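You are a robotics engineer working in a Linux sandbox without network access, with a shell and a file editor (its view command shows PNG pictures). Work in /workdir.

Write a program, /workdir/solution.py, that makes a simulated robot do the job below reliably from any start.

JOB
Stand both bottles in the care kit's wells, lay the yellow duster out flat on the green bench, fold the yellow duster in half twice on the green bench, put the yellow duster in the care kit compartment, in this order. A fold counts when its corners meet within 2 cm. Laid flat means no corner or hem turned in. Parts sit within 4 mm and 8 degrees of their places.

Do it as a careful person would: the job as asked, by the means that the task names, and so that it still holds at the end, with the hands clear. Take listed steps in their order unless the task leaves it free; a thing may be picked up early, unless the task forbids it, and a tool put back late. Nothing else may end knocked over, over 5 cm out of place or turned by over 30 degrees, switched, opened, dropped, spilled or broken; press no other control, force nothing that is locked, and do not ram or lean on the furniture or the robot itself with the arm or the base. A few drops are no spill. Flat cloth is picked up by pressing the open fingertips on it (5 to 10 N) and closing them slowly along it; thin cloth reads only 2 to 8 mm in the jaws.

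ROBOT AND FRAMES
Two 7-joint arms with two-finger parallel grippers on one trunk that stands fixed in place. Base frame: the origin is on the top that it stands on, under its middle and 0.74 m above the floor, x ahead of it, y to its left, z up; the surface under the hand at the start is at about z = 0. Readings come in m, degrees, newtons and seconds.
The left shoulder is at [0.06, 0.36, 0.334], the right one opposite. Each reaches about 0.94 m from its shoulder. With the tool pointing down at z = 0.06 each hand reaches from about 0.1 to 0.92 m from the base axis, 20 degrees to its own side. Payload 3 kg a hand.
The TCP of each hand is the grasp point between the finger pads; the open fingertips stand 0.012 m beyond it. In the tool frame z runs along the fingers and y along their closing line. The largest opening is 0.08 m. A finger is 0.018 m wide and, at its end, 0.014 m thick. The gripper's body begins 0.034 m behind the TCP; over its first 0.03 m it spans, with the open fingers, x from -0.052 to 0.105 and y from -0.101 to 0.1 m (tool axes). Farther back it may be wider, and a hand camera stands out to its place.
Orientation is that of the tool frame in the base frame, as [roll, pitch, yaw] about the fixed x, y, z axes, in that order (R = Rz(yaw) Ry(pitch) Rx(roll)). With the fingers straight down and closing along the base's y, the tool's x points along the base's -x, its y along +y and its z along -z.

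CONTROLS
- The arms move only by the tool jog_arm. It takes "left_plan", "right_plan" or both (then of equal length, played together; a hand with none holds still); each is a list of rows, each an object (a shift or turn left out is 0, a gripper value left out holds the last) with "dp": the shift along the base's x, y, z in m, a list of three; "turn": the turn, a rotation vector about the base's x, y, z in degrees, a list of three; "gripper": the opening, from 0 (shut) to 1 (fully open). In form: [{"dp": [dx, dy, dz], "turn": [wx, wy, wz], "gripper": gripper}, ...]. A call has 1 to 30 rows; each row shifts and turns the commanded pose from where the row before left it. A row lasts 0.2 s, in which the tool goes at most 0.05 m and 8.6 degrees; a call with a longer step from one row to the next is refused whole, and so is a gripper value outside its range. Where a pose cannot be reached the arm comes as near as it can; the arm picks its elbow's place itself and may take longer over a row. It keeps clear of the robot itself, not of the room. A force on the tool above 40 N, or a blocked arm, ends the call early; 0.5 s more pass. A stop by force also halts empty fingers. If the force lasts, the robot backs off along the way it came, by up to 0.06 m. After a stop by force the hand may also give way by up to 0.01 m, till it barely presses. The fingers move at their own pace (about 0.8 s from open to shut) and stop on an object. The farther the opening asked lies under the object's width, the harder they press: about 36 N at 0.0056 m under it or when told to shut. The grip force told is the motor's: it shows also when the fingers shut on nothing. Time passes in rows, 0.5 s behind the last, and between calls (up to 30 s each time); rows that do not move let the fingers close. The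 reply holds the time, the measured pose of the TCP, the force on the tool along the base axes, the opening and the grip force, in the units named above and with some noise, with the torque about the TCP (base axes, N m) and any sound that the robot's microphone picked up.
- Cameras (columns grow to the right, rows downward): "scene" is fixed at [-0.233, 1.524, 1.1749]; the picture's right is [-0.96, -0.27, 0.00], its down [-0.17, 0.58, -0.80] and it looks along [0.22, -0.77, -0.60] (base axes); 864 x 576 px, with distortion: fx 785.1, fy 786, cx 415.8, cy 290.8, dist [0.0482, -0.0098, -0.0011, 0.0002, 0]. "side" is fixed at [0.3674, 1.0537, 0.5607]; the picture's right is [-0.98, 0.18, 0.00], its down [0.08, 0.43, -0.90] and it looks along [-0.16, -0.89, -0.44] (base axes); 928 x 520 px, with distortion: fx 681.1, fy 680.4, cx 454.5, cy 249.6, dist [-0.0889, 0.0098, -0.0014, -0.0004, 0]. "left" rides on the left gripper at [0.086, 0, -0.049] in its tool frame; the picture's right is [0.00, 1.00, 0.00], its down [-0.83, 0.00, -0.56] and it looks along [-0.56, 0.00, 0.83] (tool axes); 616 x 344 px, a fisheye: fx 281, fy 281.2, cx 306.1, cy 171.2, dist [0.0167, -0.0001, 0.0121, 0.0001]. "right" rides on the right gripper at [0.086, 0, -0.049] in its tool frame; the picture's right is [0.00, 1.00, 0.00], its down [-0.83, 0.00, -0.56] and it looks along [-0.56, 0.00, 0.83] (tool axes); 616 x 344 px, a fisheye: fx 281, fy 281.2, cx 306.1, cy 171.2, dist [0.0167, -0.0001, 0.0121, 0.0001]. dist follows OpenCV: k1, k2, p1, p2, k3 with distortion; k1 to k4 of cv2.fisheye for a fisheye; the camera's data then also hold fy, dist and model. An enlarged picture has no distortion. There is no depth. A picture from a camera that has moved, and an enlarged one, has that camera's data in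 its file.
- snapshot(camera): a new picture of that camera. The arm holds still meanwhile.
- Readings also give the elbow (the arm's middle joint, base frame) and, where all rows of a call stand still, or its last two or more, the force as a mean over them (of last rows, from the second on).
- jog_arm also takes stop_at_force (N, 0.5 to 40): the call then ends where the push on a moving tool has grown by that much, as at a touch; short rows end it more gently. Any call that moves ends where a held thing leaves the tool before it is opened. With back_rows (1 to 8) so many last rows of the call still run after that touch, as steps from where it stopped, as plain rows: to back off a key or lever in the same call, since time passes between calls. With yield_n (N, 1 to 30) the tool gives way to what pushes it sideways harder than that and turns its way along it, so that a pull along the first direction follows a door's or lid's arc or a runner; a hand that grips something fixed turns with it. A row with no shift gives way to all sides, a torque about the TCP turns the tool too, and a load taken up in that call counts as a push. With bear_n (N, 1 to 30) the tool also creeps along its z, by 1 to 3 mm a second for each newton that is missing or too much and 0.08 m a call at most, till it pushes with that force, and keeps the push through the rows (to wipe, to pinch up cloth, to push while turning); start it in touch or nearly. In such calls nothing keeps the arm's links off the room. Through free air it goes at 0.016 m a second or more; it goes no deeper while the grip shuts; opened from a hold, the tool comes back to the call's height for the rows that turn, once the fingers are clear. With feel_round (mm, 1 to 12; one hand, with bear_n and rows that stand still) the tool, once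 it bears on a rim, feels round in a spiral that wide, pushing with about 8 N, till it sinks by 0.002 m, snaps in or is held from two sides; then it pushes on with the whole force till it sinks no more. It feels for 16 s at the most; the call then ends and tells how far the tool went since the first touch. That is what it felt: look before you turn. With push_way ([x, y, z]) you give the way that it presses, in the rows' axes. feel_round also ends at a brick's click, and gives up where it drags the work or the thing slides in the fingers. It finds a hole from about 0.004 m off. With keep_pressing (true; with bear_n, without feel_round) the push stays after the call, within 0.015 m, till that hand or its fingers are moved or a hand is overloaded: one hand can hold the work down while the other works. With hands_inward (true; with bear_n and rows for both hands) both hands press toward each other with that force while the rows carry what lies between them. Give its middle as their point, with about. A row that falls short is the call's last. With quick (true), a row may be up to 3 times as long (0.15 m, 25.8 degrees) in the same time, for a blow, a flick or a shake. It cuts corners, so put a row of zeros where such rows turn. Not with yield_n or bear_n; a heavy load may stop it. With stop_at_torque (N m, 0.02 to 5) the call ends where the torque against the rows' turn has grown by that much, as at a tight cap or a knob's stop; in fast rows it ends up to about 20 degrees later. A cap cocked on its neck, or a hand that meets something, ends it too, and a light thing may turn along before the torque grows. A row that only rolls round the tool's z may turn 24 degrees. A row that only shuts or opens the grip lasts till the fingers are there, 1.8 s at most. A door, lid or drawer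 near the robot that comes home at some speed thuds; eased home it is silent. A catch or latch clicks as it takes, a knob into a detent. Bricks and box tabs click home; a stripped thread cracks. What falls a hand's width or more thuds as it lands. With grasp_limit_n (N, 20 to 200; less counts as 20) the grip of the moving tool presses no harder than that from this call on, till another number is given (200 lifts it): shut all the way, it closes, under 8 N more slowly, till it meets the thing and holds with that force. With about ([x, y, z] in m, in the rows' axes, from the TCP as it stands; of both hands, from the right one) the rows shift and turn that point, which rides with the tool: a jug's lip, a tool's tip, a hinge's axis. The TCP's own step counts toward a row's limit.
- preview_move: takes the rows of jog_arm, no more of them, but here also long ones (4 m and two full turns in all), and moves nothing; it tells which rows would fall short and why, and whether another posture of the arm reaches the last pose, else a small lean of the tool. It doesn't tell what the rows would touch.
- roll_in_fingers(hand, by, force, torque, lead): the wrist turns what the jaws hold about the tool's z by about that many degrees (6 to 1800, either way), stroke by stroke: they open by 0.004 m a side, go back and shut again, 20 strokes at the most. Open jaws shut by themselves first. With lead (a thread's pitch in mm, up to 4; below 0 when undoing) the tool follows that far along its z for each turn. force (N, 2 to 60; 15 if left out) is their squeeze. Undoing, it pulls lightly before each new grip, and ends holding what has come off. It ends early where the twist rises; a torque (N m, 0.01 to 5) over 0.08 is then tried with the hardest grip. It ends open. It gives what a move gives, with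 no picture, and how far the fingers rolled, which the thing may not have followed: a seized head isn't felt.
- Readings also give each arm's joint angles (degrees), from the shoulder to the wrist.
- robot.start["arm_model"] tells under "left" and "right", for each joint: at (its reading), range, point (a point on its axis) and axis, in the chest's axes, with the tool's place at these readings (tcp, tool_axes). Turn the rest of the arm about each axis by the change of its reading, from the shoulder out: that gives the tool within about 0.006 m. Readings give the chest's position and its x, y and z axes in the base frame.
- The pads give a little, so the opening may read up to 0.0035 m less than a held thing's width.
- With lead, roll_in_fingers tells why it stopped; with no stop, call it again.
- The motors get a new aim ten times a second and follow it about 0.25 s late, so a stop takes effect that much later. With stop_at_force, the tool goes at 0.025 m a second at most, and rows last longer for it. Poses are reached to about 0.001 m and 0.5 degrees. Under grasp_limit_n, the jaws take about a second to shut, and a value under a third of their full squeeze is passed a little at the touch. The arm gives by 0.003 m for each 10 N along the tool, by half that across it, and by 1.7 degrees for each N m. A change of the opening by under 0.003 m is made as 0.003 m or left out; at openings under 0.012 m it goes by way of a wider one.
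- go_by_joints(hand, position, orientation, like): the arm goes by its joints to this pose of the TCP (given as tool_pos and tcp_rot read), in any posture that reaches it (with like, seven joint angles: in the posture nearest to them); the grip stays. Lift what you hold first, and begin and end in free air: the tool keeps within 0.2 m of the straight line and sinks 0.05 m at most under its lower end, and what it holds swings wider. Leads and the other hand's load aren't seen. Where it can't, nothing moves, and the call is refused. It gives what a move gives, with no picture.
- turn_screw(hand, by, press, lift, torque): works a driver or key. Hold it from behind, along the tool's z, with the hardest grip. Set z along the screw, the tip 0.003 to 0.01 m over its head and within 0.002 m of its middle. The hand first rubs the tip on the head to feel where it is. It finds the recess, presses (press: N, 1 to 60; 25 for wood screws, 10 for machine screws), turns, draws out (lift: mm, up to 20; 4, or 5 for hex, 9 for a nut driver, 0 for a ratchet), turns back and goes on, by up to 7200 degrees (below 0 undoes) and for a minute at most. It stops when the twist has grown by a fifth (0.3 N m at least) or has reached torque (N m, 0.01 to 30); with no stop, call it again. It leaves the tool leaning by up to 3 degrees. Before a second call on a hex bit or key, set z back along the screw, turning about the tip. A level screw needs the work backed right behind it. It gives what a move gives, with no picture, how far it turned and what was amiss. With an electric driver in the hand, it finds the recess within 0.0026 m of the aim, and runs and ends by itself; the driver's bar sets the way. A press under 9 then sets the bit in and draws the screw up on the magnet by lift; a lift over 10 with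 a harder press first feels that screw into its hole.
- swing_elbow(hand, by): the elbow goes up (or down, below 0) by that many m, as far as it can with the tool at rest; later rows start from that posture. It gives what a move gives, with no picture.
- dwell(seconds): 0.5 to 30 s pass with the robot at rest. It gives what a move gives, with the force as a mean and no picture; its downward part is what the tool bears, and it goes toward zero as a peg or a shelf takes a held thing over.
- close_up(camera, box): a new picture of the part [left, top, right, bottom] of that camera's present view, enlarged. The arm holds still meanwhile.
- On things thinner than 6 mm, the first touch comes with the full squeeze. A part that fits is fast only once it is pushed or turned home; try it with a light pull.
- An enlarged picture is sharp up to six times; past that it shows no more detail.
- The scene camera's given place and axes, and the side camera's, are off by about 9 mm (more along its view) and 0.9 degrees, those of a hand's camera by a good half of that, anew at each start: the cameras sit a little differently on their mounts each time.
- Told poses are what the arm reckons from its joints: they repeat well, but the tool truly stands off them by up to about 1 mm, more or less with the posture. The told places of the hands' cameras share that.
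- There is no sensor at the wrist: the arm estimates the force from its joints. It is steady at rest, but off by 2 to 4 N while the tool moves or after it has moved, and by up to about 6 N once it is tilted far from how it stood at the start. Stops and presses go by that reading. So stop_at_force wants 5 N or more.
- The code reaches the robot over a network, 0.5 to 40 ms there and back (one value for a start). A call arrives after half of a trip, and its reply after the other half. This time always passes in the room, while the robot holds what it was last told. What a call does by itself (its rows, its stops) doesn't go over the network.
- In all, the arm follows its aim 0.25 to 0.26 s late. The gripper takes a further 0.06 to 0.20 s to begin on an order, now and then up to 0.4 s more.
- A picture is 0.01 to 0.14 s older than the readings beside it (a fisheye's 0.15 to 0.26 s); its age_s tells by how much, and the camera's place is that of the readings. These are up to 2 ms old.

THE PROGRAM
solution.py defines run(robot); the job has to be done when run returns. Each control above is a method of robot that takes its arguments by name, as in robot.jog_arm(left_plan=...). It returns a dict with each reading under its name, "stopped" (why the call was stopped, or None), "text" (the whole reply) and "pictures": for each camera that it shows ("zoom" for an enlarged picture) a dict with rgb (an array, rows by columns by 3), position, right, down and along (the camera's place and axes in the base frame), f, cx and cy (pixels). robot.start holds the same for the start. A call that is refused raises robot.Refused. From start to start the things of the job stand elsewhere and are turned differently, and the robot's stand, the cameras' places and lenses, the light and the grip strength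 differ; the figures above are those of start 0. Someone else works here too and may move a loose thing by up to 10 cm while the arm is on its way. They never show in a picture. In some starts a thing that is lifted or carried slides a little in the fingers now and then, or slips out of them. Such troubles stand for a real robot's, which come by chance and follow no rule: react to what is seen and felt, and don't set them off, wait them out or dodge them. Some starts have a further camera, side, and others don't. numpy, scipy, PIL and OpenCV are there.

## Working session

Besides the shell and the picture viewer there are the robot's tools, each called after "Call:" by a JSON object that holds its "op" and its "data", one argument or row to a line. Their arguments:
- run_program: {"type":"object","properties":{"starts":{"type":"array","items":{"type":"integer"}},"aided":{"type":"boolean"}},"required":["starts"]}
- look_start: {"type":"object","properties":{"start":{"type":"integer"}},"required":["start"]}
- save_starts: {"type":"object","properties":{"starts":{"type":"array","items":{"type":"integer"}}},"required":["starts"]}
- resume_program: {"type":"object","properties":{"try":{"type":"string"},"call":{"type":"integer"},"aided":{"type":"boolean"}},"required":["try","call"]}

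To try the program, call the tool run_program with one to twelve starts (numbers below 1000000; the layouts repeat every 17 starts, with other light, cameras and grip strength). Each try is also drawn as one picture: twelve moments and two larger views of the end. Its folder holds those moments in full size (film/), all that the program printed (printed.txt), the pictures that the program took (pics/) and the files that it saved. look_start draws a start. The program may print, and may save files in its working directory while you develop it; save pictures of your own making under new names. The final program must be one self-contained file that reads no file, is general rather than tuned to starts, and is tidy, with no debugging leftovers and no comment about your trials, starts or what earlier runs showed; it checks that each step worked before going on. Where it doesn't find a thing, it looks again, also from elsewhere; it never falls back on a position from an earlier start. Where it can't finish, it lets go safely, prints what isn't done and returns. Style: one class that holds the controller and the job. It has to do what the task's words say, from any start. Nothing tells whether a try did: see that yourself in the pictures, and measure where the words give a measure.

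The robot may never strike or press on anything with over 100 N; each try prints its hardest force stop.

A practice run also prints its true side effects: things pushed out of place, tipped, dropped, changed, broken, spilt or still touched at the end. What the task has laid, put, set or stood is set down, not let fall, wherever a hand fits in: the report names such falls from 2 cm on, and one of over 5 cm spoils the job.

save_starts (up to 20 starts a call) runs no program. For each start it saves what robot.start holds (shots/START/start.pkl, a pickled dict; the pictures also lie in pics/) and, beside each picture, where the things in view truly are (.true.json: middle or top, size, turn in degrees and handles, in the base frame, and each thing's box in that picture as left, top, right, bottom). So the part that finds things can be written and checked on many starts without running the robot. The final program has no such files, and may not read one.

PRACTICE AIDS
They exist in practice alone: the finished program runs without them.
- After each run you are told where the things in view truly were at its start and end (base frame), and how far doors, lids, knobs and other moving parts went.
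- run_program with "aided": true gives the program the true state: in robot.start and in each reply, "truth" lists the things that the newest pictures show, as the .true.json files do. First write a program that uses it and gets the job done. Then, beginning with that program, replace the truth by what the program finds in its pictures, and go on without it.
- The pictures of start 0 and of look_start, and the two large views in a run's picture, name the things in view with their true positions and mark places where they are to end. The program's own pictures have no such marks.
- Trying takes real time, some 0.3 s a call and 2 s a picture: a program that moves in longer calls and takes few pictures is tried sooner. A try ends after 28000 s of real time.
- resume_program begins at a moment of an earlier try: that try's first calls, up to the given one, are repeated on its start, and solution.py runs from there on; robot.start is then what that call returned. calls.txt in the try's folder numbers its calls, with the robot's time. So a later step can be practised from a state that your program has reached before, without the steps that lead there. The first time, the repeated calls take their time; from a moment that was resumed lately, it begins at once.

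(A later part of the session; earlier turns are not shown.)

```bash
cd /workdir; cat src/70_fold.py src/80_stow.py src/90_job.py dev/e_all.py
```

```text
    # ------------------------------------------------------------------ folding the duster

    @staticmethod
    def page_turn(starts, ends, asides):
        """The legs on which both hands pinch a strip's end, their wrists leaning apart, and turn it over.

        The corners at both ends, and how far beside the long edges the hands stay, are given for left and right.
        """
        legs = [{} for _ in range(7)]
        for hand, start, end, aside in zip(HANDS, starts, ends, asides):
            forward, grip = unit(end - start), PINCH_INSET + WIDE_PINCH
            origin, way = start + SIDE[hand] * aside * across(forward), np.linalg.norm(end - start) - grip - FLAP_SHORT
            for leg, (ahead, z, tip) in zip(legs, (
                    (-WIDE_PINCH / 2, 0.014, 0), (0.002, 0.05, 0), (0.2 * way, 0.09, 0), (0.54 * way, 0.11, 15),
                    (0.81 * way, 0.085, 22), (way - 0.004, 0.055, 25), (way, 0.045, 25))):
                leg[hand] = tipped(pose_of(origin + (grip + ahead) * forward, z, bearing(-forward) - 90 * SIDE[hand], -18,
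                                           opening=WIDE_PINCH), forward, -tip)
        return legs

    def strip_place(self, side):
        """Where the duster, folded once and lying along x, leaves the arms room for the second fold."""
        middles = grid(np.arange(0.34, 0.44, 0.01), np.arange(-0.02, 0.2, 0.01))
        corners = np.array([[1, 0.5], [1, -0.5]]) * side / 2
        legs = self.page_turn(corners, corners * [-1, 1], (0.02, 0.02))
        lack = sum(np.maximum(0.012 - self.margins(hand, changed(np.tile(leg[hand], (len(middles), 1)), middles + leg[hand][:2])), 0)
                   for leg in legs[::3] for hand in HANDS)
        lack += np.maximum(0.06 - self.ground_room(middles[:, None] + grid(*[np.linspace(-1, 1, 9)] * 2) * corners[0]).min(axis=1), 0)
        return middles[np.argmin(np.linalg.norm(middles - (0.41, 0.03), axis=1) + 10 * lack)]

    def fold_once(self, duster):
        """Lifts the duster along its middle, so that its halves hang side by side, and trails them down as one.

        Returns the direction from the open edge to the crease.
        """
        side = duster['size'].mean()
        middle, length, ground = self.strip_place(side), (side - PINCH) / 2, 2 * LAYER
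        travel = 1.25 * length + 0.05
        stops = [(travel, length + 0.05), (travel, length + 0.02 + ground), (travel - 0.04, length - 0.01 + ground),
                 (0.42 * travel, length / 2 + ground), (0.025, ground + 0.012), (0, ground + 0.004)]
        ways, courses, curling = [], [], self.curling_corners(duster) - duster['middle']
        for turns, angle in itertools.product(range(4), (90, 270)):
            corners, forward = np.roll(duster['quad'], turns, axis=0), heading(angle)
            ends = np.array([corners[:2].mean(axis=0), corners[2:].mean(axis=0)])
            ahead = -across(unit(ends[1] - ends[0]))
            turn, points = wrapped(angle - bearing(ahead)), ends + 0.018 * unit(ends[::-1] - ends) - 0.002 * ahead
            beneath = curling[np.argmax(curling @ ahead)]
            if abs(turn) < 135 and turned(beneath, turn)[0] > 0:
                path = self.path_to(middle + forward * (side / 4 - PINCH / 2), forward, stops)
                near_kit = np.maximum(0.04 - self.off_kit(path[0][:2] + np.outer(np.linspace(-side, side, 9) / 2, [1, 0])), 0)
                poses = [pose_of(point, 0.014, bearing(ahead) - 90, opening=PINCH) for point in points]
                ways.append((abs(turn) / 60 + 100 * near_kit.max() + 4 * (beneath @ self.laid < 0),
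                             self.carry_tracks(poses, turn, path, np.linalg.norm(points[0] - points[1])), [0, 0]))
                courses.append(forward)
        cost, index, legs = self.plan_tracks(ways)
        forward = courses[index]
        self.note('fold1', legs[0], cost)
        log('RES fold1', middle, forward, 'curling', curling + duster['middle'], 'laid', self.laid, ways[index][0])
        if (self.travel(legs[1]) and self.pinch(legs[0], 0.016)
                and self.move(*shut(legs[1:3]), step=0.012) and self.move(*shut(legs[3:5]), step=0.025)):
            self.duster_place = middle
            legs = self.stretched(shut(legs[5:]), np.linalg.norm(self.aim[LEFT][:2] - self.aim[RIGHT][:2]) + 0.02)
            if self.move(*legs[:2], {'rows': 2}, *legs[2:], {'rows': 1}, step=0.02):
                opened = [{hand: changed(pose, pose[:2] + forward * ahead, pose[2] + rise, opening=opening)
                           for hand, pose in legs[-1].items()} for ahead, rise, opening in (
                    (0.008, 0, 0.02), (0.018, 0, 0.04), (0.028, 0, 0.056), (0.04, 0.003, 0.056))]
                self.move(*opened[:3], {'rows': 2}, {**opened[3], 'step': 0.01})
        self.drop_cloth()
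        return forward

    def fold_again(self, strip, crease):
        """Turns the strip's far end over onto its near one. Returns the direction in which it went."""
        by_x = strip['quad'][np.argsort(-strip['quad'][:, 0])]
        starts, ends = (pair[np.argsort(-pair[:, 1])] for pair in (by_x[:2], by_x[2:]))
        forward = unit(np.sum(ends - starts, axis=0))
        legs = self.page_turn(starts, ends, [0.024 if SIDE[hand] * crease[1] > 0 else 0.019 for hand in HANDS])
        self.note('fold2', legs[0], min(self.margins(h, [l[h] for l in legs]).min() for h in HANDS) * 1000)
        if (self.travel(self.above(legs[0], 0.04)) and self.reachable(legs) and self.pinch(legs[0], 0.016, forward, depth=0.002)
                and self.move({**shut(legs)[1], 'step': 0.012}, *shut(legs[2:]), step=0.025)):
            self.move(*({hand: tipped(changed(pose, pose[:2] + forward * ahead, z, opening=opening), forward, tip)
                         for hand, pose in legs[-1].items()} for ahead, z, tip, opening in (
                (0.006, 0.045, 0, 0.018), (0.014, 0.043, 5, 0.03), (0.014, 0.043, 5, 0.03), (0.006, TRAVEL_HEIGHT, 5, 0.03))))
            self.duster_place = 0.25 * starts.mean(axis=0) + 0.75 * ends.mean(axis=0)
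        self.drop_cloth()
        return forward

    def smooth_fold(self, crease, forward):
        """Wipes out the hem that the second fold has left turned back. Returns the duster if it then lies folded."""
        packet = self.see_duster()
        self.is_folded(packet, 2)
        for _ in range(3):
            if packet['size'][1] > 0.23 or packet['fill'] < 0.8:
                break
            open_end, crease_end = (max(packet['quad'], key=lambda corner: corner @ (forward + way * crease)) for way in (-1, 1))
            along = unit(crease_end - open_end)
            for end, aside in ((open_end, 0.031), (crease_end, -0.035)):
                self.turn_out(end + aside * along - (FLAP_SHORT + 0.034) * forward, forward)
            packet = self.see_duster()
            self.is_folded(packet, 2)
            outward = unit(forward - along)
            self.turn_out(open_end - 0.07 * outward, outward)
            packet = self.see_duster()
            if self.is_folded(packet, 2):
                return packet
        return None

    # ------------------------------------------------------------------ putting the duster away

    def slide_way(self, packet, goal, turn):
        """The cost and the (x, y, turn) stops of a way on which the folded duster slides clear of everything."""
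        start, rim = packet['middle'], packet['frame'] - packet['middle']
        rim = np.concatenate([rim, rim / 3, (rim + np.roll(rim, 1, axis=0)) / 2])
        vias = grid(*(mean + np.arange(-5, 6) * 0.04 for mean in (start + goal) / 2), [0, turn / 2, turn])
        share = np.linspace(0, 1, 7)[:, None, None]
        first, last = np.append(start, 0), np.append(goal, turn)
        stops = np.concatenate([first + (vias - first) * share[:-1], vias + (last - vias) * share])
        angles = np.radians(stops[..., 2, None, None])
        points = stops[..., None, :2] + np.cos(angles) * rim + np.sin(angles) * rim[:, ::-1] * [-1, 1]
        lack = np.maximum(0.015 - self.ground_room(points).min(axis=-1), 0)
        costs = 100 * lack.sum(axis=0) + 2 * np.linalg.norm(np.diff(stops[..., :2], axis=0), axis=-1).sum(axis=0)
        return costs.min(), stops[::2, np.argmin(costs)]

    def plan_stroke(self, stops):
        """The legs on which one hand slides the folded duster through as many of the stops as it can."""
        for count in range(len(stops), 1, -1):
            track = np.array([pose_of(stop[:2], 0.02, stop[2], opening=0.06) for stop in stops[:count]])
            legs = self.plan_tracks([(0, [changed(track, yaw=track[:, 3] + angle)], [0]) for angle in range(0, 180, 20)], 0.1)[2]
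            if self.feasible(legs):
                return legs
        raise Trouble('the folded duster cannot be slid to the kit')

    def slide(self, stops):
        """Presses open fingertips on the folded duster's middle and slides it through (x, y, turn) stops."""
        while len(stops) > 1:
            legs = self.plan_stroke(stops)
            self.note('slide', legs[0], len(legs))
            if not self.travel(self.above(legs[0], 0.045)):
                return
            (hand, pressed), = self.press(legs[0], 0.025, 0.0008).items()
            self.move(*(self.above(leg, pressed[2] - self.touch_height(pressed)) for leg in legs[1:]), step=0.02)
            self.duster_place = self.aim[hand][:2]
            self.move({hand: changed(self.aim[hand], z=TRAVEL_HEIGHT)})
            stops = stops[len(legs) - 1:]

    def entry(self, angle):
        """For the folded duster coming from this side of the kit: where its middle waits, and where the drag ends."""
        middle, outward = COMPARTMENT_MIDDLE - [0.012 * abs(np.sin(np.radians(angle))), 0], heading(angle)
        diamond = turned(SQUARE * DUSTER / 4, angle + 45)
        diamond = np.concatenate([diamond + (np.roll(diamond, 1, axis=0) - diamond) * share for share in (0, 0.25, 0.5, 0.75)])
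        back = next(back for back in np.arange(0.15, 0.4, 0.005)
                    if (np.abs(middle + back * outward + diamond) - KIT_HALF).max(axis=1).min() > 0.035)
        ahead = min(0.085, *((COMPARTMENT_HALF - 0.03) / np.maximum(np.abs(outward), 0.01)))
        return self.on_kit(middle + back * outward), self.on_kit(middle - ahead * outward)

    def drag_ways(self, tip, forward, end, cost=0.0):
        """Ways on which the jaws take the folded duster's closed corner and draw it over the kit's rim."""
        start = tip - BEAK * forward
        stops = ((start, 0.014, 0), (start + 0.015 * forward, 0.055, 0), (0.6 * start + 0.4 * end, 0.07, 1),
                 (end - 0.06 * forward, 0.065, 1), (end, 0.034, 1))
        return [(cost + abs(twist) / 20, [np.array([
            pose_of(xy, z, bearing(forward) + twist * share, opening=0.078 if z < 0.02 else 0.03) for xy, z, share in stops])], [0])
            for twist in (0, -45, 45)]

    def plan_entry(self, packet, closed):
        """The stops of the slide, and the direction and the end of the drag, that get the duster into the kit."""
        ways, courses = [], []
        for angle, farther in itertools.product(range(90, 271, 15), (0.0, 0.1)):
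            forward, (waiting, end) = -heading(angle + self.kit[2]), self.entry(angle)
            waiting = waiting - farther * forward
            cost, stops = self.slide_way(packet, waiting, wrapped(bearing(forward) - bearing(closed)))
            if cost < 30:
                cost += abs(wrapped(angle - 45, 90)) / 30 + 10 * farther
                ways += self.drag_ways(waiting + 0.113 * forward, forward, end, cost)
                courses += [(stops, forward, end)] * 3
        cost, index, legs = self.plan_tracks(ways, 0.02)
        log('RES entry', round(wrapped(bearing(-courses[index][1]) - self.kit[2])), round(cost, 1), round(ways[index][0], 1), [(h, [l[h][3:6].round().tolist() for l in legs[::2]], legs[0][h][:2]) for h in legs[0]])
        return courses[index]

    def draw_in(self, packet, forward, end):
        """Takes the folded duster by its leading corner and draws it over the kit's rim."""
        tip = max(packet['frame'], key=lambda corner: corner @ forward)
        cost, _, legs = self.plan_tracks(self.drag_ways(tip, unit(tip - packet['middle']), end), 0.02)
        self.note('drag', legs[0], cost)
        if cost < 2 * WORST_COST and self.travel(self.above(legs[0], 0.045)) and self.pinch(legs[0], 0.012, depth=0.0):
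            if self.move({**shut(legs)[1], 'step': 0.012}, *shut(legs[2:]), step=0.015):
                self.duster_place = self.on_kit(COMPARTMENT_MIDDLE)
        self.drop_cloth()

    def overhang_of(self, packet):
        """How far the folded duster's middle, and its outline, lie beyond the compartment's walls."""
        return [(np.abs(turned(points - self.on_kit(COMPARTMENT_MIDDLE), -self.kit[2])) - COMPARTMENT_HALF).max()
                for points in (packet['middle'], packet['outline'])]

    def put_away(self, packet, closed):
        """Slides the folded duster next to the kit, its closed corner first, and draws it into the compartment.

        Returns whether it lies there still folded.
        """
        entry = None
        for _ in range(8):
            closed = unit(max(packet['frame'] - packet['middle'], key=lambda corner: corner @ closed))
            middle, outline = self.overhang_of(packet)
            log('RES overhang', round(middle, 3), round(outline, 3))
            if outline < -0.002:
                return True
            if middle < -0.03:
                turn = wrapped(self.kit[2] - bearing(packet['frame'][1] - packet['frame'][0]), 90)
                self.slide(np.linspace([*packet['middle'], 0], [*self.on_kit(COMPARTMENT_MIDDLE), turn], 3))
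            elif entry and np.linalg.norm(packet['middle'] - entry[0][-1, :2]) < 0.03 and closed @ entry[1] > 0.95:
                self.draw_in(packet, *entry[1:])
            else:
                self.check_kit()
                entry = self.plan_entry(packet, closed)
                self.slide(entry[0])
                closed = entry[1]
            packet = self.see_duster()
            if self.off_kit(packet['middle']) < 0.05:
                self.follow_kit([packet['view']])
            if not self.is_folded(packet, 2):
                break
        return False

    # ------------------------------------------------------------------ the job

    def stow_duster(self):
        """Lays the duster flat, folds it twice and puts it away; begins anew where a step has come out badly."""
        for _ in range(10):
            try:
                self.check_kit()
                crease = self.fold_once(self.lay_flat())
                strip = self.see_duster()
                if self.is_folded(strip, 1):
                    forward = self.fold_again(strip, crease)
                    packet = self.smooth_fold(crease, forward)
                    if packet and self.put_away(packet, crease - forward):
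                        return
            except Trouble as trouble:
                print('beginning anew:', trouble)
                log('RES trouble', trouble)
                self.drop_cloth()
        raise Trouble('the duster is not folded and put away')
LIMIT = 2300
def closeup(j, tag, point, yaw=None, distance=0.2):
    hand = LEFT if point[1] > 0 else RIGHT
    v = j.look_at(hand, raised(point, 0.005), distance, yaw, 200)
    keep = {k: v[k] for k in v if k not in ('red', 'blue', 'light', 'bench', 'yellow', 'smooth', 'shading')}
    pickle.dump(dict(view=keep, truth=j.robot.truth['yellow duster'], point=point), open(f'c{j.count:02d}_{tag}.pkl', 'wb'))

def is_folded(j, d, layers):
    C = report(j, f'F{layers}')[:, :2]
    D = np.sort(np.linalg.norm(C[:, None] - C, axis=2), axis=1)
    if layers == 1: return 0.11 < d['size'][0] < 0.2 and d['size'][1] > 0.25 and D[:, 1].max() < 0.035
    return d['size'][1] < 0.2 and d['size'][0] > 0.135 and D.max() < 0.021
Job.is_folded = is_folded

def iron(j, point, outward, depth, seconds):
    anchor = point - 0.05 * outward
    openings = np.linspace(0.008, 0.036, 5)
    track = np.array([pose_of(anchor + outward * opening / 2, 0.018, bearing(outward) - 90, opening=opening) for opening in openings[[0, -1]]])
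    cost, _, legs = j.plan_tracks([(0, [track], [0])], STEADY)
    if cost < 20 and j.travel(j.above(legs[0], 0.04)):
        (hand, pose), = j.press(legs[0], 0.018, 0.001).items()
        j.move(*({hand: tipped(changed(pose, pose[:2] + outward * (opening - openings[0]) / 2, opening=opening), outward,
                                  -np.degrees(0.0008 / (opening + 0.014)))} for opening in openings), {'rows': 2})
        if depth:
            j.move({hand: tipped(changed(j.aim[hand], z=j.aim[hand][2] - depth), outward, 3), 'step': 0.002}, {'rows': 2})
            j.state = j.robot.dwell(seconds=seconds)
            log('RES force', j.state[hand + '_wrist_force'])
        j.move({hand: changed(j.aim[hand], z=TRAVEL_HEIGHT)})
        return hand

plain_see = Job.see_duster
def see(j):
    d = plain_see(j)
    C = np.array(j.robot.truth['yellow duster']['own_corners'])
    if d['area'] > 0.8 and d['fill'] > 0.84 and getattr(j, 'irons', 0) < 2:
        for k in (1, 3):
            i = np.argmin(np.linalg.norm(d['quad'] - C[k, :2], axis=1))
            if C[k, 2] >= 0.007 and np.linalg.norm(d['quad'][i] - C[k, :2]) < 0.02:
                j.irons = getattr(j, 'irons', 0) + 1
                j.note('iron')
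                closeup(j, 'curl', d['quad'][i])
                for depth, seconds in ((0, 0), (0.003, 1), (0.006, 10)):
                    hand = iron(j, d['quad'][i], unit(d['quad'][i] - d['middle']), depth, seconds)
                    if hand is None: break
                    j.picture(hand, raised(d['quad'][i], 0.0), 200)
                    after = j.robot.truth['yellow duster']['own_corners'][k]
                    log('RES IRON', k, C[k], depth, seconds, after)
                    if after[2] < 0.005: break
                return plain_see(j)
    return d
Job.see_duster = see

def run(robot):
    j = Job(Spy(robot))
    j.chance = np.random.default_rng(j.robot.id + 5)
    j.survey()
    for name in BOTTLES:
        try: j.stow_bottle(name)
        except Trouble as t: log('RES trouble', t)
    try:
        j.stow_duster()
        j.note('DONE')
    except TimeUp:
        pass
    j.travel({})
```

```bash
cd /workdir; cat src/20_motion.py
```

```text
class Job:
    """The controller of both arms and the job that it does."""

    def __init__(self, robot):
        self.robot = robot
        self.state = robot.start
        self.aim = {hand: pose_of((0, 0), 0) for hand in HANDS}
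        for hand in HANDS:
            self.aim[hand] = self.measured(hand)
        self.camera_error = {hand: np.zeros(6) for hand in HANDS}
        self.bench_colour = {}
        self.free = np.zeros(MAP_SHAPE, np.uint8)
        self.overhang = np.zeros(MAP_SHAPE, bool)
        self.room = None
        self.walls = None
        self.kit = None
        self.bottles = {}
        self.load = {}
        self.pinch_width = {}
        self.laid = np.zeros(2)
        self.tugged = 0.0
        self.duster_place = np.array([0.36, 0.28])
        self.chance = np.random.default_rng(0)

    # ------------------------------------------------------------------ moving

    def measured(self, hand):
        """The pose as the arm reads it, with the opening last asked for."""
        position = self.state[hand + '_tool_pos']
        return oriented(changed(self.aim[hand], xy=position[:2], z=position[2]),
                        Rotation.from_euler('xyz', self.state[hand + '_tcp_rot'], degrees=True))

    def move(self, *legs, step=0.045, **options):
        """Goes through legs, each {hand: pose} with an optional 'step' (m a row) or 'rows'.

        Returns whether the hands got to the last pose without a stop.
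        """
        hands = [hand for hand in HANDS if any(hand in leg for leg in legs)]
        if not hands:
            return True
        track = [{hand: self.aim[hand] for hand in hands}]
        for leg in legs:
            begin = track[-1]
            shift = {hand: leg.get(hand, begin[hand]) - begin[hand] for hand in hands}
            rows = max(leg.get('rows', 1), *(
                int(np.ceil(max(np.linalg.norm(d[:3]) / leg.get('step', step), np.linalg.norm(d[3:6]) / 8.0) - 1e-6))
                for d in shift.values()))
            for row in range(1, rows + 1):
                track.append({hand: changed(begin[hand] + shift[hand] * row / rows,
                                            opening=begin[hand][6] + shift[hand][6]) for hand in hands})
        while len(track) > 1:
            part = track[:31]
            if self.play(part, options):
                track = track[len(part) - 1:]
            elif options or 'left the tool' not in str(self.state['stopped']) or not all(map(self.holds_cloth, hands)):
                return False
            else:
                done = np.argmin([sum(np.linalg.norm((stop[hand] - self.aim[hand])[:3]) for hand in hands) for stop in part])
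                track = [{hand: self.aim[hand] for hand in hands}] + track[done + 1:]
                if len(track) > 1:
                    track.insert(1, {hand: (track[0][hand] + track[1][hand]) / 2 for hand in hands})
        return True

    @staticmethod
    def rows_along(poses):
        """The rows of a plan that leads from each pose to the next."""
        return [{'dp': (after - before)[:3].tolist(),
                 'turn': (rotation_of(after) * rotation_of(before).inv()).as_rotvec(degrees=True).tolist(),
                 'gripper': float(np.clip(after[6] / FULL_OPENING, 0, 1))} for before, after in zip(poses, poses[1:])]

    def play(self, track, options):
        """One call of jog_arm along a track of poses."""
        plans = {hand + '_plan': self.rows_along([stop[hand] for stop in track]) for hand in track[0]}
        self.state = self.robot.jog_arm(**plans, **options)
        arrived = not self.state['stopped']
        for hand, goal in track[-1].items():
            self.aim[hand] = goal
            off = self.measured(hand) - goal
            if 'bear_n' not in options:
                arrived = arrived and np.linalg.norm(off[:3]) < 0.012 and np.linalg.norm(off[3:6]) < 5
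        for hand, goal in track[-1].items():
            if not arrived or 'bear_n' in options:
                self.aim[hand] = self.measured(hand)
        return arrived

    def margins(self, hand, poses):
        """How far (m) each pose is from the arm's limits and from touching the room; below 0 is bad."""
        poses = np.atleast_2d(poses)
        balls, slack, _ = arm_balls(hand, poses)
        if hand in self.load:
            balls = np.concatenate([balls, self.load[hand] + np.pad(poses[:, None, :3], ((0, 0), (0, 0), (0, 1)))], axis=1)
        return np.minimum(slack, self.clearance(hand, balls))

    def clearance(self, hand, balls):
        """How far each set of an arm's balls is from the robot's trunk, the walls and the things on the bench."""
        x, y, z, radius = np.moveaxis(balls, 2, 0)
        gaps = [ball_gap(balls[:, :14], MAST_BALLS), (z - radius)[:, 2:].min(axis=1) + 0.006]
        for owner in HANDS:
            gaps.append(ball_gap(balls[:, :14 if owner == hand else 20], BASE_BALLS + [*shoulder_of(owner), 0]))
        if self.room is not None:
            front, right = self.walls
            gaps.append((np.minimum(front - x - np.where(z > 0.2, 0.025, 0.0), y - right) - radius).min(axis=1))
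            cells = np.clip(np.rint((balls[..., :2] - MAP_ORIGIN) / MAP_CELL).astype(int), 0, np.array(MAP_SHAPE) - 1)
            above = np.maximum(z - CLUTTER_HEIGHT, 0)
            gaps.append((np.hypot(self.room[cells[..., 0], cells[..., 1]], above) - radius).min(axis=1))
        if self.kit is not None:
            local = np.abs(turned(balls[..., :2] - self.kit[:2], -self.kit[2]))
            outside = np.linalg.norm(np.maximum(local - KIT_HALF, 0), axis=-1)
            clear = np.hypot(outside, np.maximum(z - KIT_TOP, 0)) - radius
            inside = np.abs(turned(balls[:, :2, :2] - self.on_kit(COMPARTMENT_MIDDLE), -self.kit[2]))
            clear[:, :2] = np.maximum(clear[:, :2], (COMPARTMENT_HALF - inside).min(axis=-1) - radius[:, :2])
            gaps.append(clear.min(axis=1) + 0.004)
        for name, (place, floor) in self.bottles.items():
            outside = np.maximum(np.linalg.norm(balls[..., :2] - place, axis=-1) - BOTTLES[name]['radius'], 0)
            gaps.append((np.hypot(outside, np.maximum(z - floor - BOTTLES[name]['height'], 0)) - radius).min(axis=1))
        return np.min(gaps, axis=0)

    def pair_margins(self, poses):
        """The margins of both arms at {hand: poses}, which includes the gap between them."""
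        poses = {hand: np.atleast_2d(poses.get(hand, self.aim[hand])) for hand in HANDS}
        gap = ball_gap(*(arm_balls(hand, poses[hand])[0] for hand in HANDS)) - 0.005
        return np.minimum(gap, np.minimum(*(self.margins(hand, poses[hand]) for hand in HANDS)))

    def feasible(self, legs):
        """Whether the arms reach these legs without touching anything."""
        return self.pair_margins({hand: [leg.get(hand, self.resting(hand)) for leg in legs] for hand in HANDS}).min() > -0.002

    def on_kit(self, local):
        return self.kit[:2] + turned(local, self.kit[2])

    def carry(self, hand, goal):
        """Takes a loaded hand to the goal: up to the goal's height, and across past everything."""
        first = changed(self.aim[hand], z=max(self.aim[hand][2], goal[2]))
        middle = (first + goal) / 2
        vias = np.array([changed(middle, xy=middle[:2] + shift) for shift in grid(*[np.arange(-3, 4) * 0.05] * 2)])
        share = np.linspace(0, 1, 9)[1:, None, None]
        samples = np.concatenate([first + (vias - first) * share, vias + (goal - vias) * share[:-1]])
        ends = min(0.008, *self.margins(hand, [first, goal]))
        lack = np.maximum(ends - self.margins(hand, samples.reshape(-1, 7)).reshape(-1, len(vias)).min(axis=0), 0)
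        length = sum(np.linalg.norm((vias - end)[:, :2], axis=1) for end in (first, goal))
        return self.move({hand: first}, {hand: vias[np.argmin(length + 100 * lack)]}, {hand: goal}, step=0.012)

    def arm_at(self, hand, joints):
        """The TCP, the tool's axes, the wrist and the elbow at each row of joint angles."""
        start = self.robot.start
        model, joints = start['arm_model'][hand], np.atleast_2d(joints)
        tips = model['tcp'] + np.vstack([np.zeros(3), model['tool_axes']])
        points = np.tile([model['point'][3], model['point'][5], *tips], (len(joints), 1, 1))
        for index in reversed(range(7)):
            turn = Rotation.from_rotvec(np.outer(model['at'][index] - joints[:, index], unit(model['axis'][index])), degrees=True)
            beyond, pivot = slice((index > 2) + (index > 4), None), model['point'][index]
            points[:, beyond] = (points[:, beyond] - pivot) @ turn.as_matrix() + pivot
        points += start['chest position']
        return points[:, 2], (points[:, 3:] - points[:, 2:3]).transpose(0, 2, 1), points[:, 1], points[:, 0]

    def joints_for(self, hand, pose):
        """The joint angles that reach a pose with the elbow up, or None."""
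        axes, direction = rotation_of(pose).as_matrix(), bearing(pose[:3] - shoulder_of(hand))

        def misfit(joints):
            places, turns, _, _ = self.arm_at(hand, joints)
            return np.concatenate([places[0] - pose[:3], 0.2 * (turns[0] - axes).ravel(), joints[2:3] * 1e-4])

        guess = [-SIDE[hand] * direction, 10, 0, 110, 0, 60, SIDE[hand] * (pose[3] - direction)]
        fit = least_squares(misfit, np.clip(guess, *JOINT_LIMITS), bounds=JOINT_LIMITS, max_nfev=40)
        return fit.x if np.abs(fit.fun[:12]).max() < 0.002 else None

    def stations(self, hand, goal):
        """(pose, joint angles) by which an arm may pass, from where it is to a goal; None if that is out of reach."""
        here = self.aim[hand]
        poses = [self.resting(hand)] + [changed(pose, z=max(pose[2] + 0.06, 0.24)) for pose in (here, goal)]
        poses += [changed((here + goal) / 2, z=0.3, pitch=0, roll=0), changed(self.resting(hand), yaw=goal[3], pitch=0), goal]
        stations = [(here, np.array(self.state[hand + '_joint angles']))]
        stations += [(pose, self.joints_for(hand, pose)) for pose in poses]
        return None if stations[-1][1] is None else [station for station in stations if station[1] is not None]

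    def swing_costs(self, hand, stations):
        """For each pair of stations: the arm's balls on the way by the joints, and what that way costs."""
        joints = np.array([station[1] for station in stations])
        shifts = joints[None] - joints[:, None]
        samples = joints[:, None, None] + shifts[:, :, None] * np.linspace(0, 1, 15)[:, None]
        places, axes, wrist, elbow = self.arm_at(hand, samples.reshape(-1, 7))
        balls = enclosing_balls(hand, places, axes, np.full(len(places), FULL_OPENING), wrist, elbow)
        gaps = np.minimum(self.clearance(hand, balls), places[:, 2] - 0.06).reshape(samples.shape[:3])
        lack = np.maximum(np.minimum(0.012, gaps[..., [0, -1]].min(axis=2) - 0.002) - gaps.min(axis=2), 0)
        span = np.abs(shifts).max(axis=2)
        costs = np.where(span < 4, 0.01, 1 + span / 60) + 1000 * (lack + np.maximum(-gaps[..., -1], 0))
        return balls.reshape(*samples.shape[:3], -1, 4), costs

    def swings(self, goals, barred):
        """The (hand, pose, joint angles) by which the arms get to their goals, one move after another, or None."""
        stations = {hand: self.stations(hand, goals[hand]) for hand in HANDS}
        if None in stations.values():
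            return None
        ways = {hand: self.swing_costs(hand, stations[hand]) for hand in HANDS}
        counts = [len(stations[hand]) for hand in HANDS]
        graph = np.zeros(counts * 2)
        for hand, parked in itertools.product(HANDS, range(max(counts))):
            if parked < len(stations[OTHER[hand]]):
                moving, standing = ways[hand][0], ways[OTHER[hand]][0][parked, parked, 0]
                tips = np.linalg.norm(moving[..., :2, :3].mean(axis=-2) - standing[:2, :3].mean(axis=0), axis=-1)
                gaps = np.minimum(ball_gap(moving, standing), tips - SWING_DISTANCE)
                costs = ways[hand][1] + 300 * np.maximum(0.012 - gaps[..., 1:].min(axis=2), 0)
                poses = np.array([station[0][:6] for station in stations[hand]])
                for ends in barred[hand]:
                    costs += 50 * np.outer(*(np.abs(poses - end[:6]).max(axis=1) < 0.01 for end in ends))
                costs[1:, 0] = 0
                graph[np.s_[:, parked, :, parked] if hand == LEFT else np.s_[parked, :, parked, :]] += costs
        previous = dijkstra(graph.reshape(np.prod(counts), -1), indices=0, return_predecessors=True)[1]
        node, moves = len(previous) - 1, []
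        while node > 0:
            after, node = divmod(node, counts[1]), previous[node]
            which = int(after[0] == node // counts[1])
            moves.insert(0, (HANDS[which], *stations[HANDS[which]][after[which]]))
        return moves

    def travel(self, goals):
        """Takes empty hands to their goals through free air; a hand without a goal goes to rest.

        Returns whether they got there.
        """
        goals = {hand: goals.get(hand, self.resting(hand)) for hand in HANDS}
        barred = {hand: [] for hand in HANDS}
        for attempt in range(5):
            self.shift(self.parted(self.aim))
            if attempt == 3:
                self.shift({hand: changed(pose, pose[:2] + [0, 0.08 * SIDE[hand]], max(pose[2], 0.24))
                            for hand, pose in self.aim.items() if SIDE[hand] * pose[1] < 0.3})
            moves = self.swings(self.parted(goals), barred)
            if moves is None:
                break
            for hand, pose, joints in moves:
                begin = self.aim[hand]
                if not self.swing(hand, pose, joints):
                    barred[hand].append((begin, pose))
                    break
            else:
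                if self.shift(goals):
                    return True
        log('RES travel failed', goals)
        return False

    def shift(self, poses):
        """Moves those hands that aren't at these poses yet."""
        return self.move({hand: pose for hand, pose in poses.items() if not np.allclose(pose, self.aim[hand], atol=1e-3)})

    @staticmethod
    def parted(poses):
        """The poses of both hands raised and drawn apart as far as a move by the joints wants."""
        line = poses[LEFT][:3] - poses[RIGHT][:3]
        away = unit(line[:2]) * max(SWING_DISTANCE + 0.03 - np.linalg.norm(line), 0) / 2
        return {hand: changed(pose, pose[:2] + SIDE[hand] * away, max(pose[2], TRAVEL_HEIGHT)) for hand, pose in poses.items()}

    def swing(self, hand, pose, joints):
        """Moves an arm by its joints, unless it is nearly there. Returns whether it arrived."""
        if np.abs(joints - self.state[hand + '_joint angles']).max() < 4:
            return True
        try:
            self.state = self.robot.go_by_joints(hand=hand, position=pose[:3].tolist(), like=joints.tolist(),
                                                 orientation=rotation_of(pose).as_euler('xyz', degrees=True).tolist())
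        except self.robot.Refused as refusal:
            log('RES refused', refusal, hand, pose, joints, self.state[hand + '_joint angles'])
            return False
        self.aim[hand] = changed(pose, opening=self.aim[hand][6])
        log('   swing', hand, pose, joints, self.state[hand + '_joint angles'], self.measured(hand) - pose, self.state['stopped'])
        if self.state['stopped']:
            self.aim[hand] = self.measured(hand)
        return not self.state['stopped']

    def reachable(self, legs):
        """Whether the robot expects to get through these legs from where it is."""
        plans = {hand + '_plan': self.rows_along([self.aim[hand]] + [leg[hand] for leg in legs]) for hand in legs[0]}
        text = self.robot.preview_move(**plans)['text']
        if 'fall short' in text: log('RES preview', text)
        return 'fall short' not in text

    def lean_options(self, hand, track):
        """Each pose of a track in all leans, and what each costs; on the bench both fingertips stay level."""
        poses = changed(np.repeat(track[:, None], len(LEANS), axis=1), pitch=LEANS[:, 0], roll=LEANS[:, 1])
        costs = np.where(track[:, 2:3] < 0.03, (LEANS[:, 0] / 20) ** 2 + 100 * np.abs(LEANS[:, 1]),
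                         np.sum((LEANS / 60) ** 2, axis=1))
        balls, _, twist = arm_balls(hand, poses.reshape(-1, 7))
        outward = track[:, :2] - shoulder_of(hand)[:2]
        outward = np.repeat(outward / np.linalg.norm(outward, axis=1, keepdims=True), len(LEANS), axis=0)
        cramped = np.maximum(-0.13 - np.sum((balls[:, ELBOW, :2] - shoulder_of(hand)[:2]) * outward, axis=1), 0)
        lack = np.maximum(0.01 - self.margins(hand, poses.reshape(-1, 7)), 0)
        strain = 1000 * lack + 15 * cramped + np.maximum(twist - 65, 0) / 12
        return poses, costs + strain.reshape(costs.shape), balls.reshape(*costs.shape, -1, 4)

    def best_leans(self, options, stiffness=0.005):
        """The cost and {hand: track} of the leans that suit both arms; a hand without options rests.

        Each degree by which a lean changes along the way costs as much as stiffness.
        """
        options = dict(options)
        count = len(next(iter(options.values()))[0])
        for hand in set(HANDS) - set(options):
            rest = self.resting(hand)
            options[hand] = [np.tile(part, (count,) + (1,) * part.ndim) for part in (
                rest[None], np.zeros(1), arm_balls(hand, rest)[0])]
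        (left, left_costs, left_balls), (right, right_costs, right_balls) = (options[hand] for hand in HANDS)
        gap = ball_gap(left_balls[:, :, None], right_balls[:, None])
        costs = (left_costs[:, :, None] + right_costs[:, None] + 600 * np.maximum(0.005 - gap, 0)
                 + 40 * np.maximum(0.03 - gap, 0)).reshape(count, -1)
        pairs = np.array(np.unravel_index(np.arange(costs.shape[1]), gap.shape[1:]))
        change = stiffness * sum(np.abs(LEANS[:, None] - LEANS).sum(axis=2)[np.ix_(picks, picks)] for picks in pairs)
        for stop in range(1, count):
            costs[stop] += (costs[stop - 1] + change).min(axis=1)
        path = [np.argmin(costs[-1])]
        for stop in reversed(range(count - 1)):
            path.insert(0, np.argmin(costs[stop] + change[path[0]]))
        return costs[-1].min(), {LEFT: left[range(count), pairs[0, path]], RIGHT: right[range(count), pairs[1, path]]}

    def leaned(self, tracks):
        """The legs along {hand: track}, with leans that keep the arms within reach and off everything."""
        leaned = self.best_leans({hand: self.lean_options(hand, np.array(track)) for hand, track in tracks.items()})[1]
        return [dict(zip(tracks, poses)) for poses in zip(*(leaned[hand] for hand in tracks))]

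    def plan_tracks(self, ways, stiffness=0.005):
        """Picks one of the ways, and hands, yaws and leans for it.

        A way is (cost, tracks, plays): one or two tracks of upright poses, and by how many degrees the yaw of
        each may differ. Returns the cost, the way's index, and the legs, whose hands come in the tracks' order.
        """
        candidates = []
        for index, (cost, tracks, plays) in enumerate(ways):
            options = [{hand: [] for hand in HANDS} for _ in tracks]
            for (number, track), hand in itertools.product(enumerate(tracks), HANDS):
                for flip, play in itertools.product(range(-360, 361, 180), {-plays[number], 0, plays[number]}):
                    yaws = track[:, 3] + flip + play
                    if np.abs(yaws).max() < 200:
                        option = self.lean_options(hand, changed(track, yaw=yaws))
                        crossing = np.maximum(-SIDE[hand] * track[:, 1], 0)
                        crossing = 4 * crossing.mean() + 60 * max(crossing.max() - 0.17, 0)
                        options[number][hand].append((abs(play) / 60 + np.abs(yaws).mean() / 200 + crossing, option))
            for hands in itertools.permutations(HANDS, len(tracks)):
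                for choice in itertools.product(*(option[hand] for option, hand in zip(options, hands))):
                    extra = cost + sum(part[0] for part in choice)
                    bound = extra + sum(part[1][1].min(axis=1).sum() for part in choice)
                    candidates.append((bound, extra, index, {hand: part[1] for hand, part in zip(hands, choice)}))
        best = (np.inf, None, None)
        for bound, extra, index, options in sorted(candidates, key=lambda candidate: candidate[0])[:16]:
            if bound < best[0]:
                cost, tracks = self.best_leans(options, stiffness)
                if cost + extra < best[0]:
                    best = cost + extra, index, [dict(zip(options, poses)) for poses in zip(*map(tracks.get, options))]
        return best

    @staticmethod
    def resting(hand):
        """A pose high on the hand's own side, out of the other's way."""
        return pose_of((0.5, 0.37 * SIDE[hand]), 0.3, 0, 10)

    def rests(self, hand):
        return np.allclose(self.aim[hand], self.resting(hand), atol=0.01)
```

```bash
cd /workdir; cat src/40_bottles.py; sed -n 72,100p src/60_cloth.py; cat dev/debug.py
```

```text
    # ------------------------------------------------------------------ bottles

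    def plan_bottle(self, name):
        """The hand, and its poses at the bottle's cap and in the well, for carrying it upright."""
        bottle, (place, floor) = BOTTLES[name], self.bottles[name]
        well, grip = self.on_kit(bottle['well']), bottle['height'] - 0.004
        others, self.bottles = self.bottles, {key: spot for key, spot in self.bottles.items() if key != name}
        yaws, plans = np.arange(-180.0, 181.0, 10.0), []
        for hand, pitch in itertools.product(HANDS, range(-40, 65, 10)):
            picks = np.array([pose_of(place, floor + grip, yaw, pitch, opening=0.06) for yaw in yaws])
            drops = np.array([pose_of(well, KIT_FLOOR + grip, yaw, pitch, opening=0.04) for yaw in yaws])
            lacks = [np.maximum(0.011 - np.min([self.margins(hand, stage) for stage in (
                poses, changed(poses, z=poses[0, 2] + 0.04), drawn_back(poses, 0.05))], axis=0), 0)
                for poses in (picks, drops)]
            cost = (300 * np.add.outer(*lacks) + np.abs(np.subtract.outer(yaws, yaws)) / 150
                    + np.abs(yaws - self.aim[hand][3])[:, None] / 200 + abs(pitch) / (40 if pitch > 0 else 25)
                    + (1.5 if hand == LEFT else 0))
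            pick, drop = np.unravel_index(np.argmin(cost), cost.shape)
            plans.append((cost.min(), hand, picks[pick], drops[drop]))
        self.bottles = others
        return min(plans, key=lambda plan: plan[0])[1:]

    def take_bottle(self, name):
        """Grips the bottle by its cap. Returns the hand and its pose in the well, or None."""
        hand, pick, drop = self.plan_bottle(name)
        if not self.travel({hand: changed(drawn_back(pick, 0.05), opening=FULL_OPENING)}):
            return None
        place, floor = self.bottles.pop(name)
        seen = self.find_bottle([self.picture(hand, pick[:3] - [0, 0, 0.03], 260)], name, place, floor)
        if seen is None:
            return None
        if np.linalg.norm(seen - place) > 0.015:
            self.bottles[name] = (seen, floor)
            return None
        pick = changed(pick, xy=seen)
        if self.move({hand: drawn_back(pick, 0.035)}, {hand: pick, 'step': 0.02}, {'rows': 1}):
            self.move({hand: changed(pick, opening=0.03)}, {hand: changed(pick, opening=0.0)}, {'rows': 1})
        if self.holds_cap(hand):
            return hand, drop
        self.let_go(hand, 0.06)
        return None

    def holds_cap(self, hand):
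        return abs(self.state[hand + '_opening'] - 2 * CAP_RADIUS) < 0.005 and self.aim[hand][6] == 0

    def let_go(self, hand, opening):
        """Opens the jaws where they are and draws the hand back."""
        self.load.pop(hand, None)
        pose = changed(self.aim[hand], opening=opening)
        self.move({hand: pose}, {hand: drawn_back(pose, 0.05), 'step': 0.025}, {'rows': 1})

    def set_in_well(self, hand, name, drop):
        """Carries the held bottle low to its well and eases it in."""
        bottle, seated = BOTTLES[name], drop[2]
        self.load[hand] = np.array([[0, 0, -depth, bottle['radius']]
                                    for depth in (0.03, 0.055, bottle['height'] - bottle['radius'] - 0.006)])
        over = changed(drop, z=seated + KIT_TOP - KIT_FLOOR + 0.008, opening=0.0)
        for _ in range(4):
            aside = changed(over, xy=over[:2] + (0.035 + 0.0004 * max(over[4], 0)) * heading(over[3]))
            if not self.carry(hand, aside if self.margins(hand, aside)[0] > 0 else over):
                raise Trouble('the ' + name + ' did not get to its well')
            self.follow_kit([self.picture(hand, raised(over[:2], KIT_TOP), 320)])
            log('RES kit', self.kit)
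            expected, over = over, changed(over, xy=self.on_kit(bottle['well']))
            if np.linalg.norm(over - expected) < 0.008:
                break
            turns = np.arange(-90.0, 91, 10)
            poses = changed(np.tile(over, (len(turns), 1)), yaw=over[3] + turns)
            lack = np.maximum(0.011 - np.minimum(self.margins(hand, poses), self.margins(hand, changed(poses, z=seated))), 0)
            over = poses[np.argmin(300 * lack + np.abs(turns) / 150)]
        self.move({hand: over}, {'rows': 1})
        self.move({hand: changed(over, z=seated - 0.002)}, step=0.005, stop_at_force=6)
        log('RES first', name, self.aim[hand][2] - seated, over)
        if self.aim[hand][2] > seated + 0.012:
            self.move({hand: self.aim[hand], 'rows': 2}, bear_n=10, feel_round=4, push_way=[0, 0, -1])
            log('RES felt', name, self.aim[hand][2] - seated, self.aim[hand][:2] - over[:2])

    def look_for_bottle(self, name, near):
        """Looks for a bottle from above where it last was, then from elsewhere."""
        views = []
        for target, yaw in ((near, None), (near, 60), (self.kit[:2], 0), ((0.42, -0.15), 0)):
            views.append(self.look_at(RIGHT, raised(target, 0.05), 0.33, yaw, 360))
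            place = self.find_bottle(views[-2:], name, near if len(views) < 3 else None)
            if place is not None:
                self.bottles[name] = (place, 0.0)
                return
        raise Trouble('the ' + name + ' is not to be seen standing')

    def stow_bottle(self, name):
        """Stands a bottle in its well, and sees that it stands there."""
        bottle, last = BOTTLES[name], np.array([0.45, -0.3])
        for _ in range(6):
            if name not in self.bottles:
                self.look_for_bottle(name, last)
            last = self.bottles[name][0]
            held = self.take_bottle(name)
            if not held:
                continue
            hand, drop = held
            try:
                self.set_in_well(hand, name, drop)
            except Trouble:
                if self.holds_cap(hand):
                    raise
            last = self.aim[hand][:2]
            self.let_go(hand, 0.04)
            well = self.on_kit(bottle['well'])
            if np.linalg.norm(last - well) < 0.02:
                view = self.picture(hand, raised(well, 0.07), 260)
                place = self.find_bottle([view], name, well, KIT_FLOOR)
                log('RES check', name, None if place is None else place - well)
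                if place is not None and np.linalg.norm(place - well) < 0.007:
                    self.bottles[name] = (well, KIT_FLOOR)
                    return
        raise Trouble('the ' + name + ' is not in its well')
        return all(map(self.holds_cloth, hands))

    def drop_cloth(self):
        """Lowers whatever cloth is held to the bench, opens the jaws and lifts the hands."""
        hands = [hand for hand in HANDS if self.aim[hand][6] == 0 or self.aim[hand][2] < 0.08]
        if hands:
            low, high = self.leaned({hand: [changed(self.aim[hand], z=z) for z in (0.024, TRAVEL_HEIGHT)] for hand in hands})
            self.move({hand: low[hand] for hand in hands if self.holds_cloth(hand) and self.aim[hand][2] > 0.04})
            opened = {hand: changed(self.aim[hand], opening=max(self.aim[hand][6], 0.04)) for hand in hands}
            self.move(opened, {'rows': 2}, {hand: changed(high[hand], opening=opened[hand][6]) for hand in hands})

    @staticmethod
    def carry_tracks(poses, turn, path, apart):
        """Tracks that lift the cloth at these poses, turn it, and take the middle of the hands along a path."""
        centre = np.mean([pose[:2] for pose in poses], axis=0)
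        top = path[0][2]
        stops = [(centre + (path[0][:2] - centre) * share, z, share, None)
                 for share, z in ((0, 0.014), (0, 0.1), (0.33, 0.7 * top), (0.66, top), (1, top))]
        stops += [(point[:2], point[2], 1, apart) for point in path[1:]]
        return [np.array([changed(pose, z=z, yaw=pose[3] + turn * share, xy=xy + turned(
            pose[:2] - centre if width is None else unit(pose[:2] - centre) * width / 2, turn * share))
            for xy, z, share, width in stops]) for pose in poses]

    @staticmethod
    def path_to(end, forward, stops):
        """The TCP's points at stops, each a distance short of the end and a height of the fingertips."""
        return [raised(end - forward * short, 0.012 + height) for short, height in stops]

    @staticmethod


# ======================= development only =======================
import time, pickle
np.set_printoptions(precision=3, suppress=True, linewidth=220)
LOG = open('log.txt', 'w')
def log(*a):
    print(*a, file=LOG, flush=True)

class TimeUp(Exception): pass
class Spy:
    def __init__(self, robot):
        self.last = 0; self.r = robot; self.start = robot.start; self.Refused = robot.Refused
        self.t0 = time.time(); self.n = 0; self.truth = {}; self.note(robot.start)
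        self.id = STARTS.get(tuple(robot.start['left_tool_pos']), -1)
    def note(self, s):
        for t in s.get('truth') or []:
            was = self.truth.get(t['name'])
            if was and any(k in t['name'] for k in ('kit', 'bottle', 'brush', ' tin')) and 'centre' in t and np.linalg.norm(np.subtract(t['centre'], was['centre'])) > 0.003:
                log('RES MOVED', t['name'], was['centre'], t['centre'], t.get('tilt'))
            self.truth[t['name']] = t
            if t['name'] == 'yellow duster' and t['own_corners'] != getattr(self, 'last', 0) and s.get('pictures'):
                self.last = t['own_corners']
                C = np.array(t['own_corners'])
                log('   truth', t['own_corners'], 'open', t['lies_open'], 'top', t['top_z'], 'sides', np.linalg.norm(C - np.roll(C, -1, 0), axis=1))
    def __getattr__(self, name):
        f = getattr(self.r, name)
        def call(**kw):
            s = f(**kw); self.n += 1
            head = f"  #{self.n} {name} rt={time.time()-self.t0:.0f} t={s.get('clock')}"
            if name == 'jog_arm':
                extra = [l for l in s['text'].split('\n') if not l.startswith(('clock', 'left_', 'right_', 'chest', 'left joints', 'right joints', 'stop'))]
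                for h in HANDS:
                    if h + '_plan' in kw:
                        head += f" | {h[0]}{len(kw[h+'_plan'])} {s[h+'_tool_pos']} F={s[h+'_wrist_force']} o={s[h+'_opening']} g={s[h+'_finger_force']}"
                if s['stopped'] or extra: head += f"\n  !! {s['stopped']} {extra} q={s['left_joint angles']} {s['right_joint angles']}"
            log(head); self.note(s)
            return s
        return call

LIMIT = 1700
def note(self, what, poses=None, cost=0):
    duster = self.duster
    if time.time() - self.robot.t0 > LIMIT and what in ('hang', 'tips', 'hem', 'corners', 'frame', 'flip'): raise TimeUp
    self.count = getattr(self, 'count', 0) + 1
    v = duster['view']; mid = duster['middle']; cell = 0.001; o = mid - 0.24
    im = np.clip(top_view(v, v['rgb'], o, (480, 480), cell, 0.002), 0, 255).astype(np.uint8)[..., ::-1].copy()
    px = lambda p: tuple(int(round(t)) for t in ((np.asarray(p)[:2] - o) / cell)[::-1])
    T = self.robot.truth.get('yellow duster')
    if T:
        for c in T['own_corners']: cv2.circle(im, px(c), 5, (0, 0, 255), 1, cv2.LINE_AA)
    for h, p in (poses or {}).items():
        u = heading(p[3] + 90) * p[6] / 2
        cv2.line(im, px(p[:2] - u), px(p[:2] + u), (255, 0, 0) if h == LEFT else (255, 0, 255), 2, cv2.LINE_AA)
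    cv2.putText(im, f"{self.robot.id}.{self.count} {what} a={duster['area']:.2f} T={T['lies_open'] if T else '-'}", (3, 470), 0, 0.8, (255, 255, 255), 2, cv2.LINE_AA)
    cv2.imwrite(f'n{self.count:02d}.jpg', im)
    log('RES note', self.count, what, round(cost, 1), round(duster['area'], 3), T['lies_open'] if T else '', 'call', self.robot.n, 'rt', round(time.time() - self.robot.t0))
    keep = {k: v[k] for k in v if k not in ('red', 'blue', 'light', 'bench', 'yellow', 'smooth', 'shading')}
    pickle.dump(dict(view=keep, truth=T, kit=self.kit, bottles=self.bottles, walls=self.walls, room=None if self.room is None else self.room.astype(np.float16), err=self.camera_error, bench=self.bench_colour, aim=self.aim, call=self.robot.n), open(f'n{self.count:02d}.pkl', 'wb'))
Job.note = note

def peek(j, tag, forward, save=True):
    if not getattr(j, 'peeking', False): return
    j.move({h: j.aim[h] for h in HANDS}, {'rows': 1})
    j.peeks = getattr(j, 'peeks', 0) + 1
    out = []
    for h in HANDS:
        p = j.measured(h)
        if p[2] > 0.299 and j.rests(h): continue
        v = j.picture(h, p[:3] - [0, 0, 0.012], 280)
        if save: cv2.imwrite(f'p{j.peeks:03d}{h[0]}_{tag}.jpg', cv2.resize(v['rgb'][..., ::-1], (480, round(480 * v['rgb'].shape[0] / v['rgb'].shape[1])), interpolation=cv2.INTER_AREA))
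        C = np.array(j.robot.truth['yellow duster']['own_corners'])
        text = h[0] + f" o={j.state[h+'_opening']}"
        for k in range(4):
            d = C[k] - p[:3]
            if np.linalg.norm(d) < 0.1: text += f" c{k}({1000*d[:2]@forward:.0f},{1000*d[:2]@across(forward):.0f},{1000*d[2]+12:.0f})"
        out.append(text)
    log('RES peek', j.peeks, tag, ' | '.join(out))
Job.peek = peek

def report(j, what, variant=''):
    C = np.array(j.robot.truth['yellow duster']['own_corners'])
    D = np.linalg.norm(C[:, None] - C, axis=2) * 1000
    log('RES RESULT', what, variant, 'd01 d23 d12 d30 d02 d13', np.round([D[0, 1], D[2, 3], D[1, 2], D[3, 0], D[0, 2], D[1, 3]]), j.duster['size'], round(j.duster['fill'], 2))
    j.note(what)
    return C

def glance(j, tag):
    if not getattr(j, 'peeking', False): return
    j.peeks = getattr(j, 'peeks', 0) + 1
    hands = [h for h in HANDS if not j.rests(h)]
    mid = np.mean([j.aim[h][:3] for h in hands], axis=0); mid[2] = mid[2] / 2 + 0.01
    for cam in ('scene',):
        if not hasattr(j, 'fixed'):
            j.fixed = j.robot.snapshot(camera=cam)['pictures'][cam]
        c = j.fixed
        p = pixels_of(dict(c, place=np.array(c['position']), axes=np.array([c['right'], c['down'], c['along']]).T), mid)
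        r = 0.2 * c['f'] / np.linalg.norm(mid - c['position'])
        p = np.clip(p, r + 1, np.array(c['rgb'].shape[1::-1]) - r - 1)
        v = j.robot.close_up(camera=cam, box=[int(p[0] - r), int(p[1] - 0.75 * r), int(p[0] + r), int(p[1] + 0.75 * r)])['pictures']['zoom']
        cv2.imwrite(f'g{j.peeks:03d}_{tag}.jpg', cv2.resize(v['rgb'][..., ::-1], (480, 360), interpolation=cv2.INTER_AREA))
    log('RES glance', j.peeks, tag, j.robot.truth['yellow duster']['own_corners'], [j.state[h + '_opening'] for h in hands], [j.aim[h][:3] for h in hands])
Job.glance = glance
```

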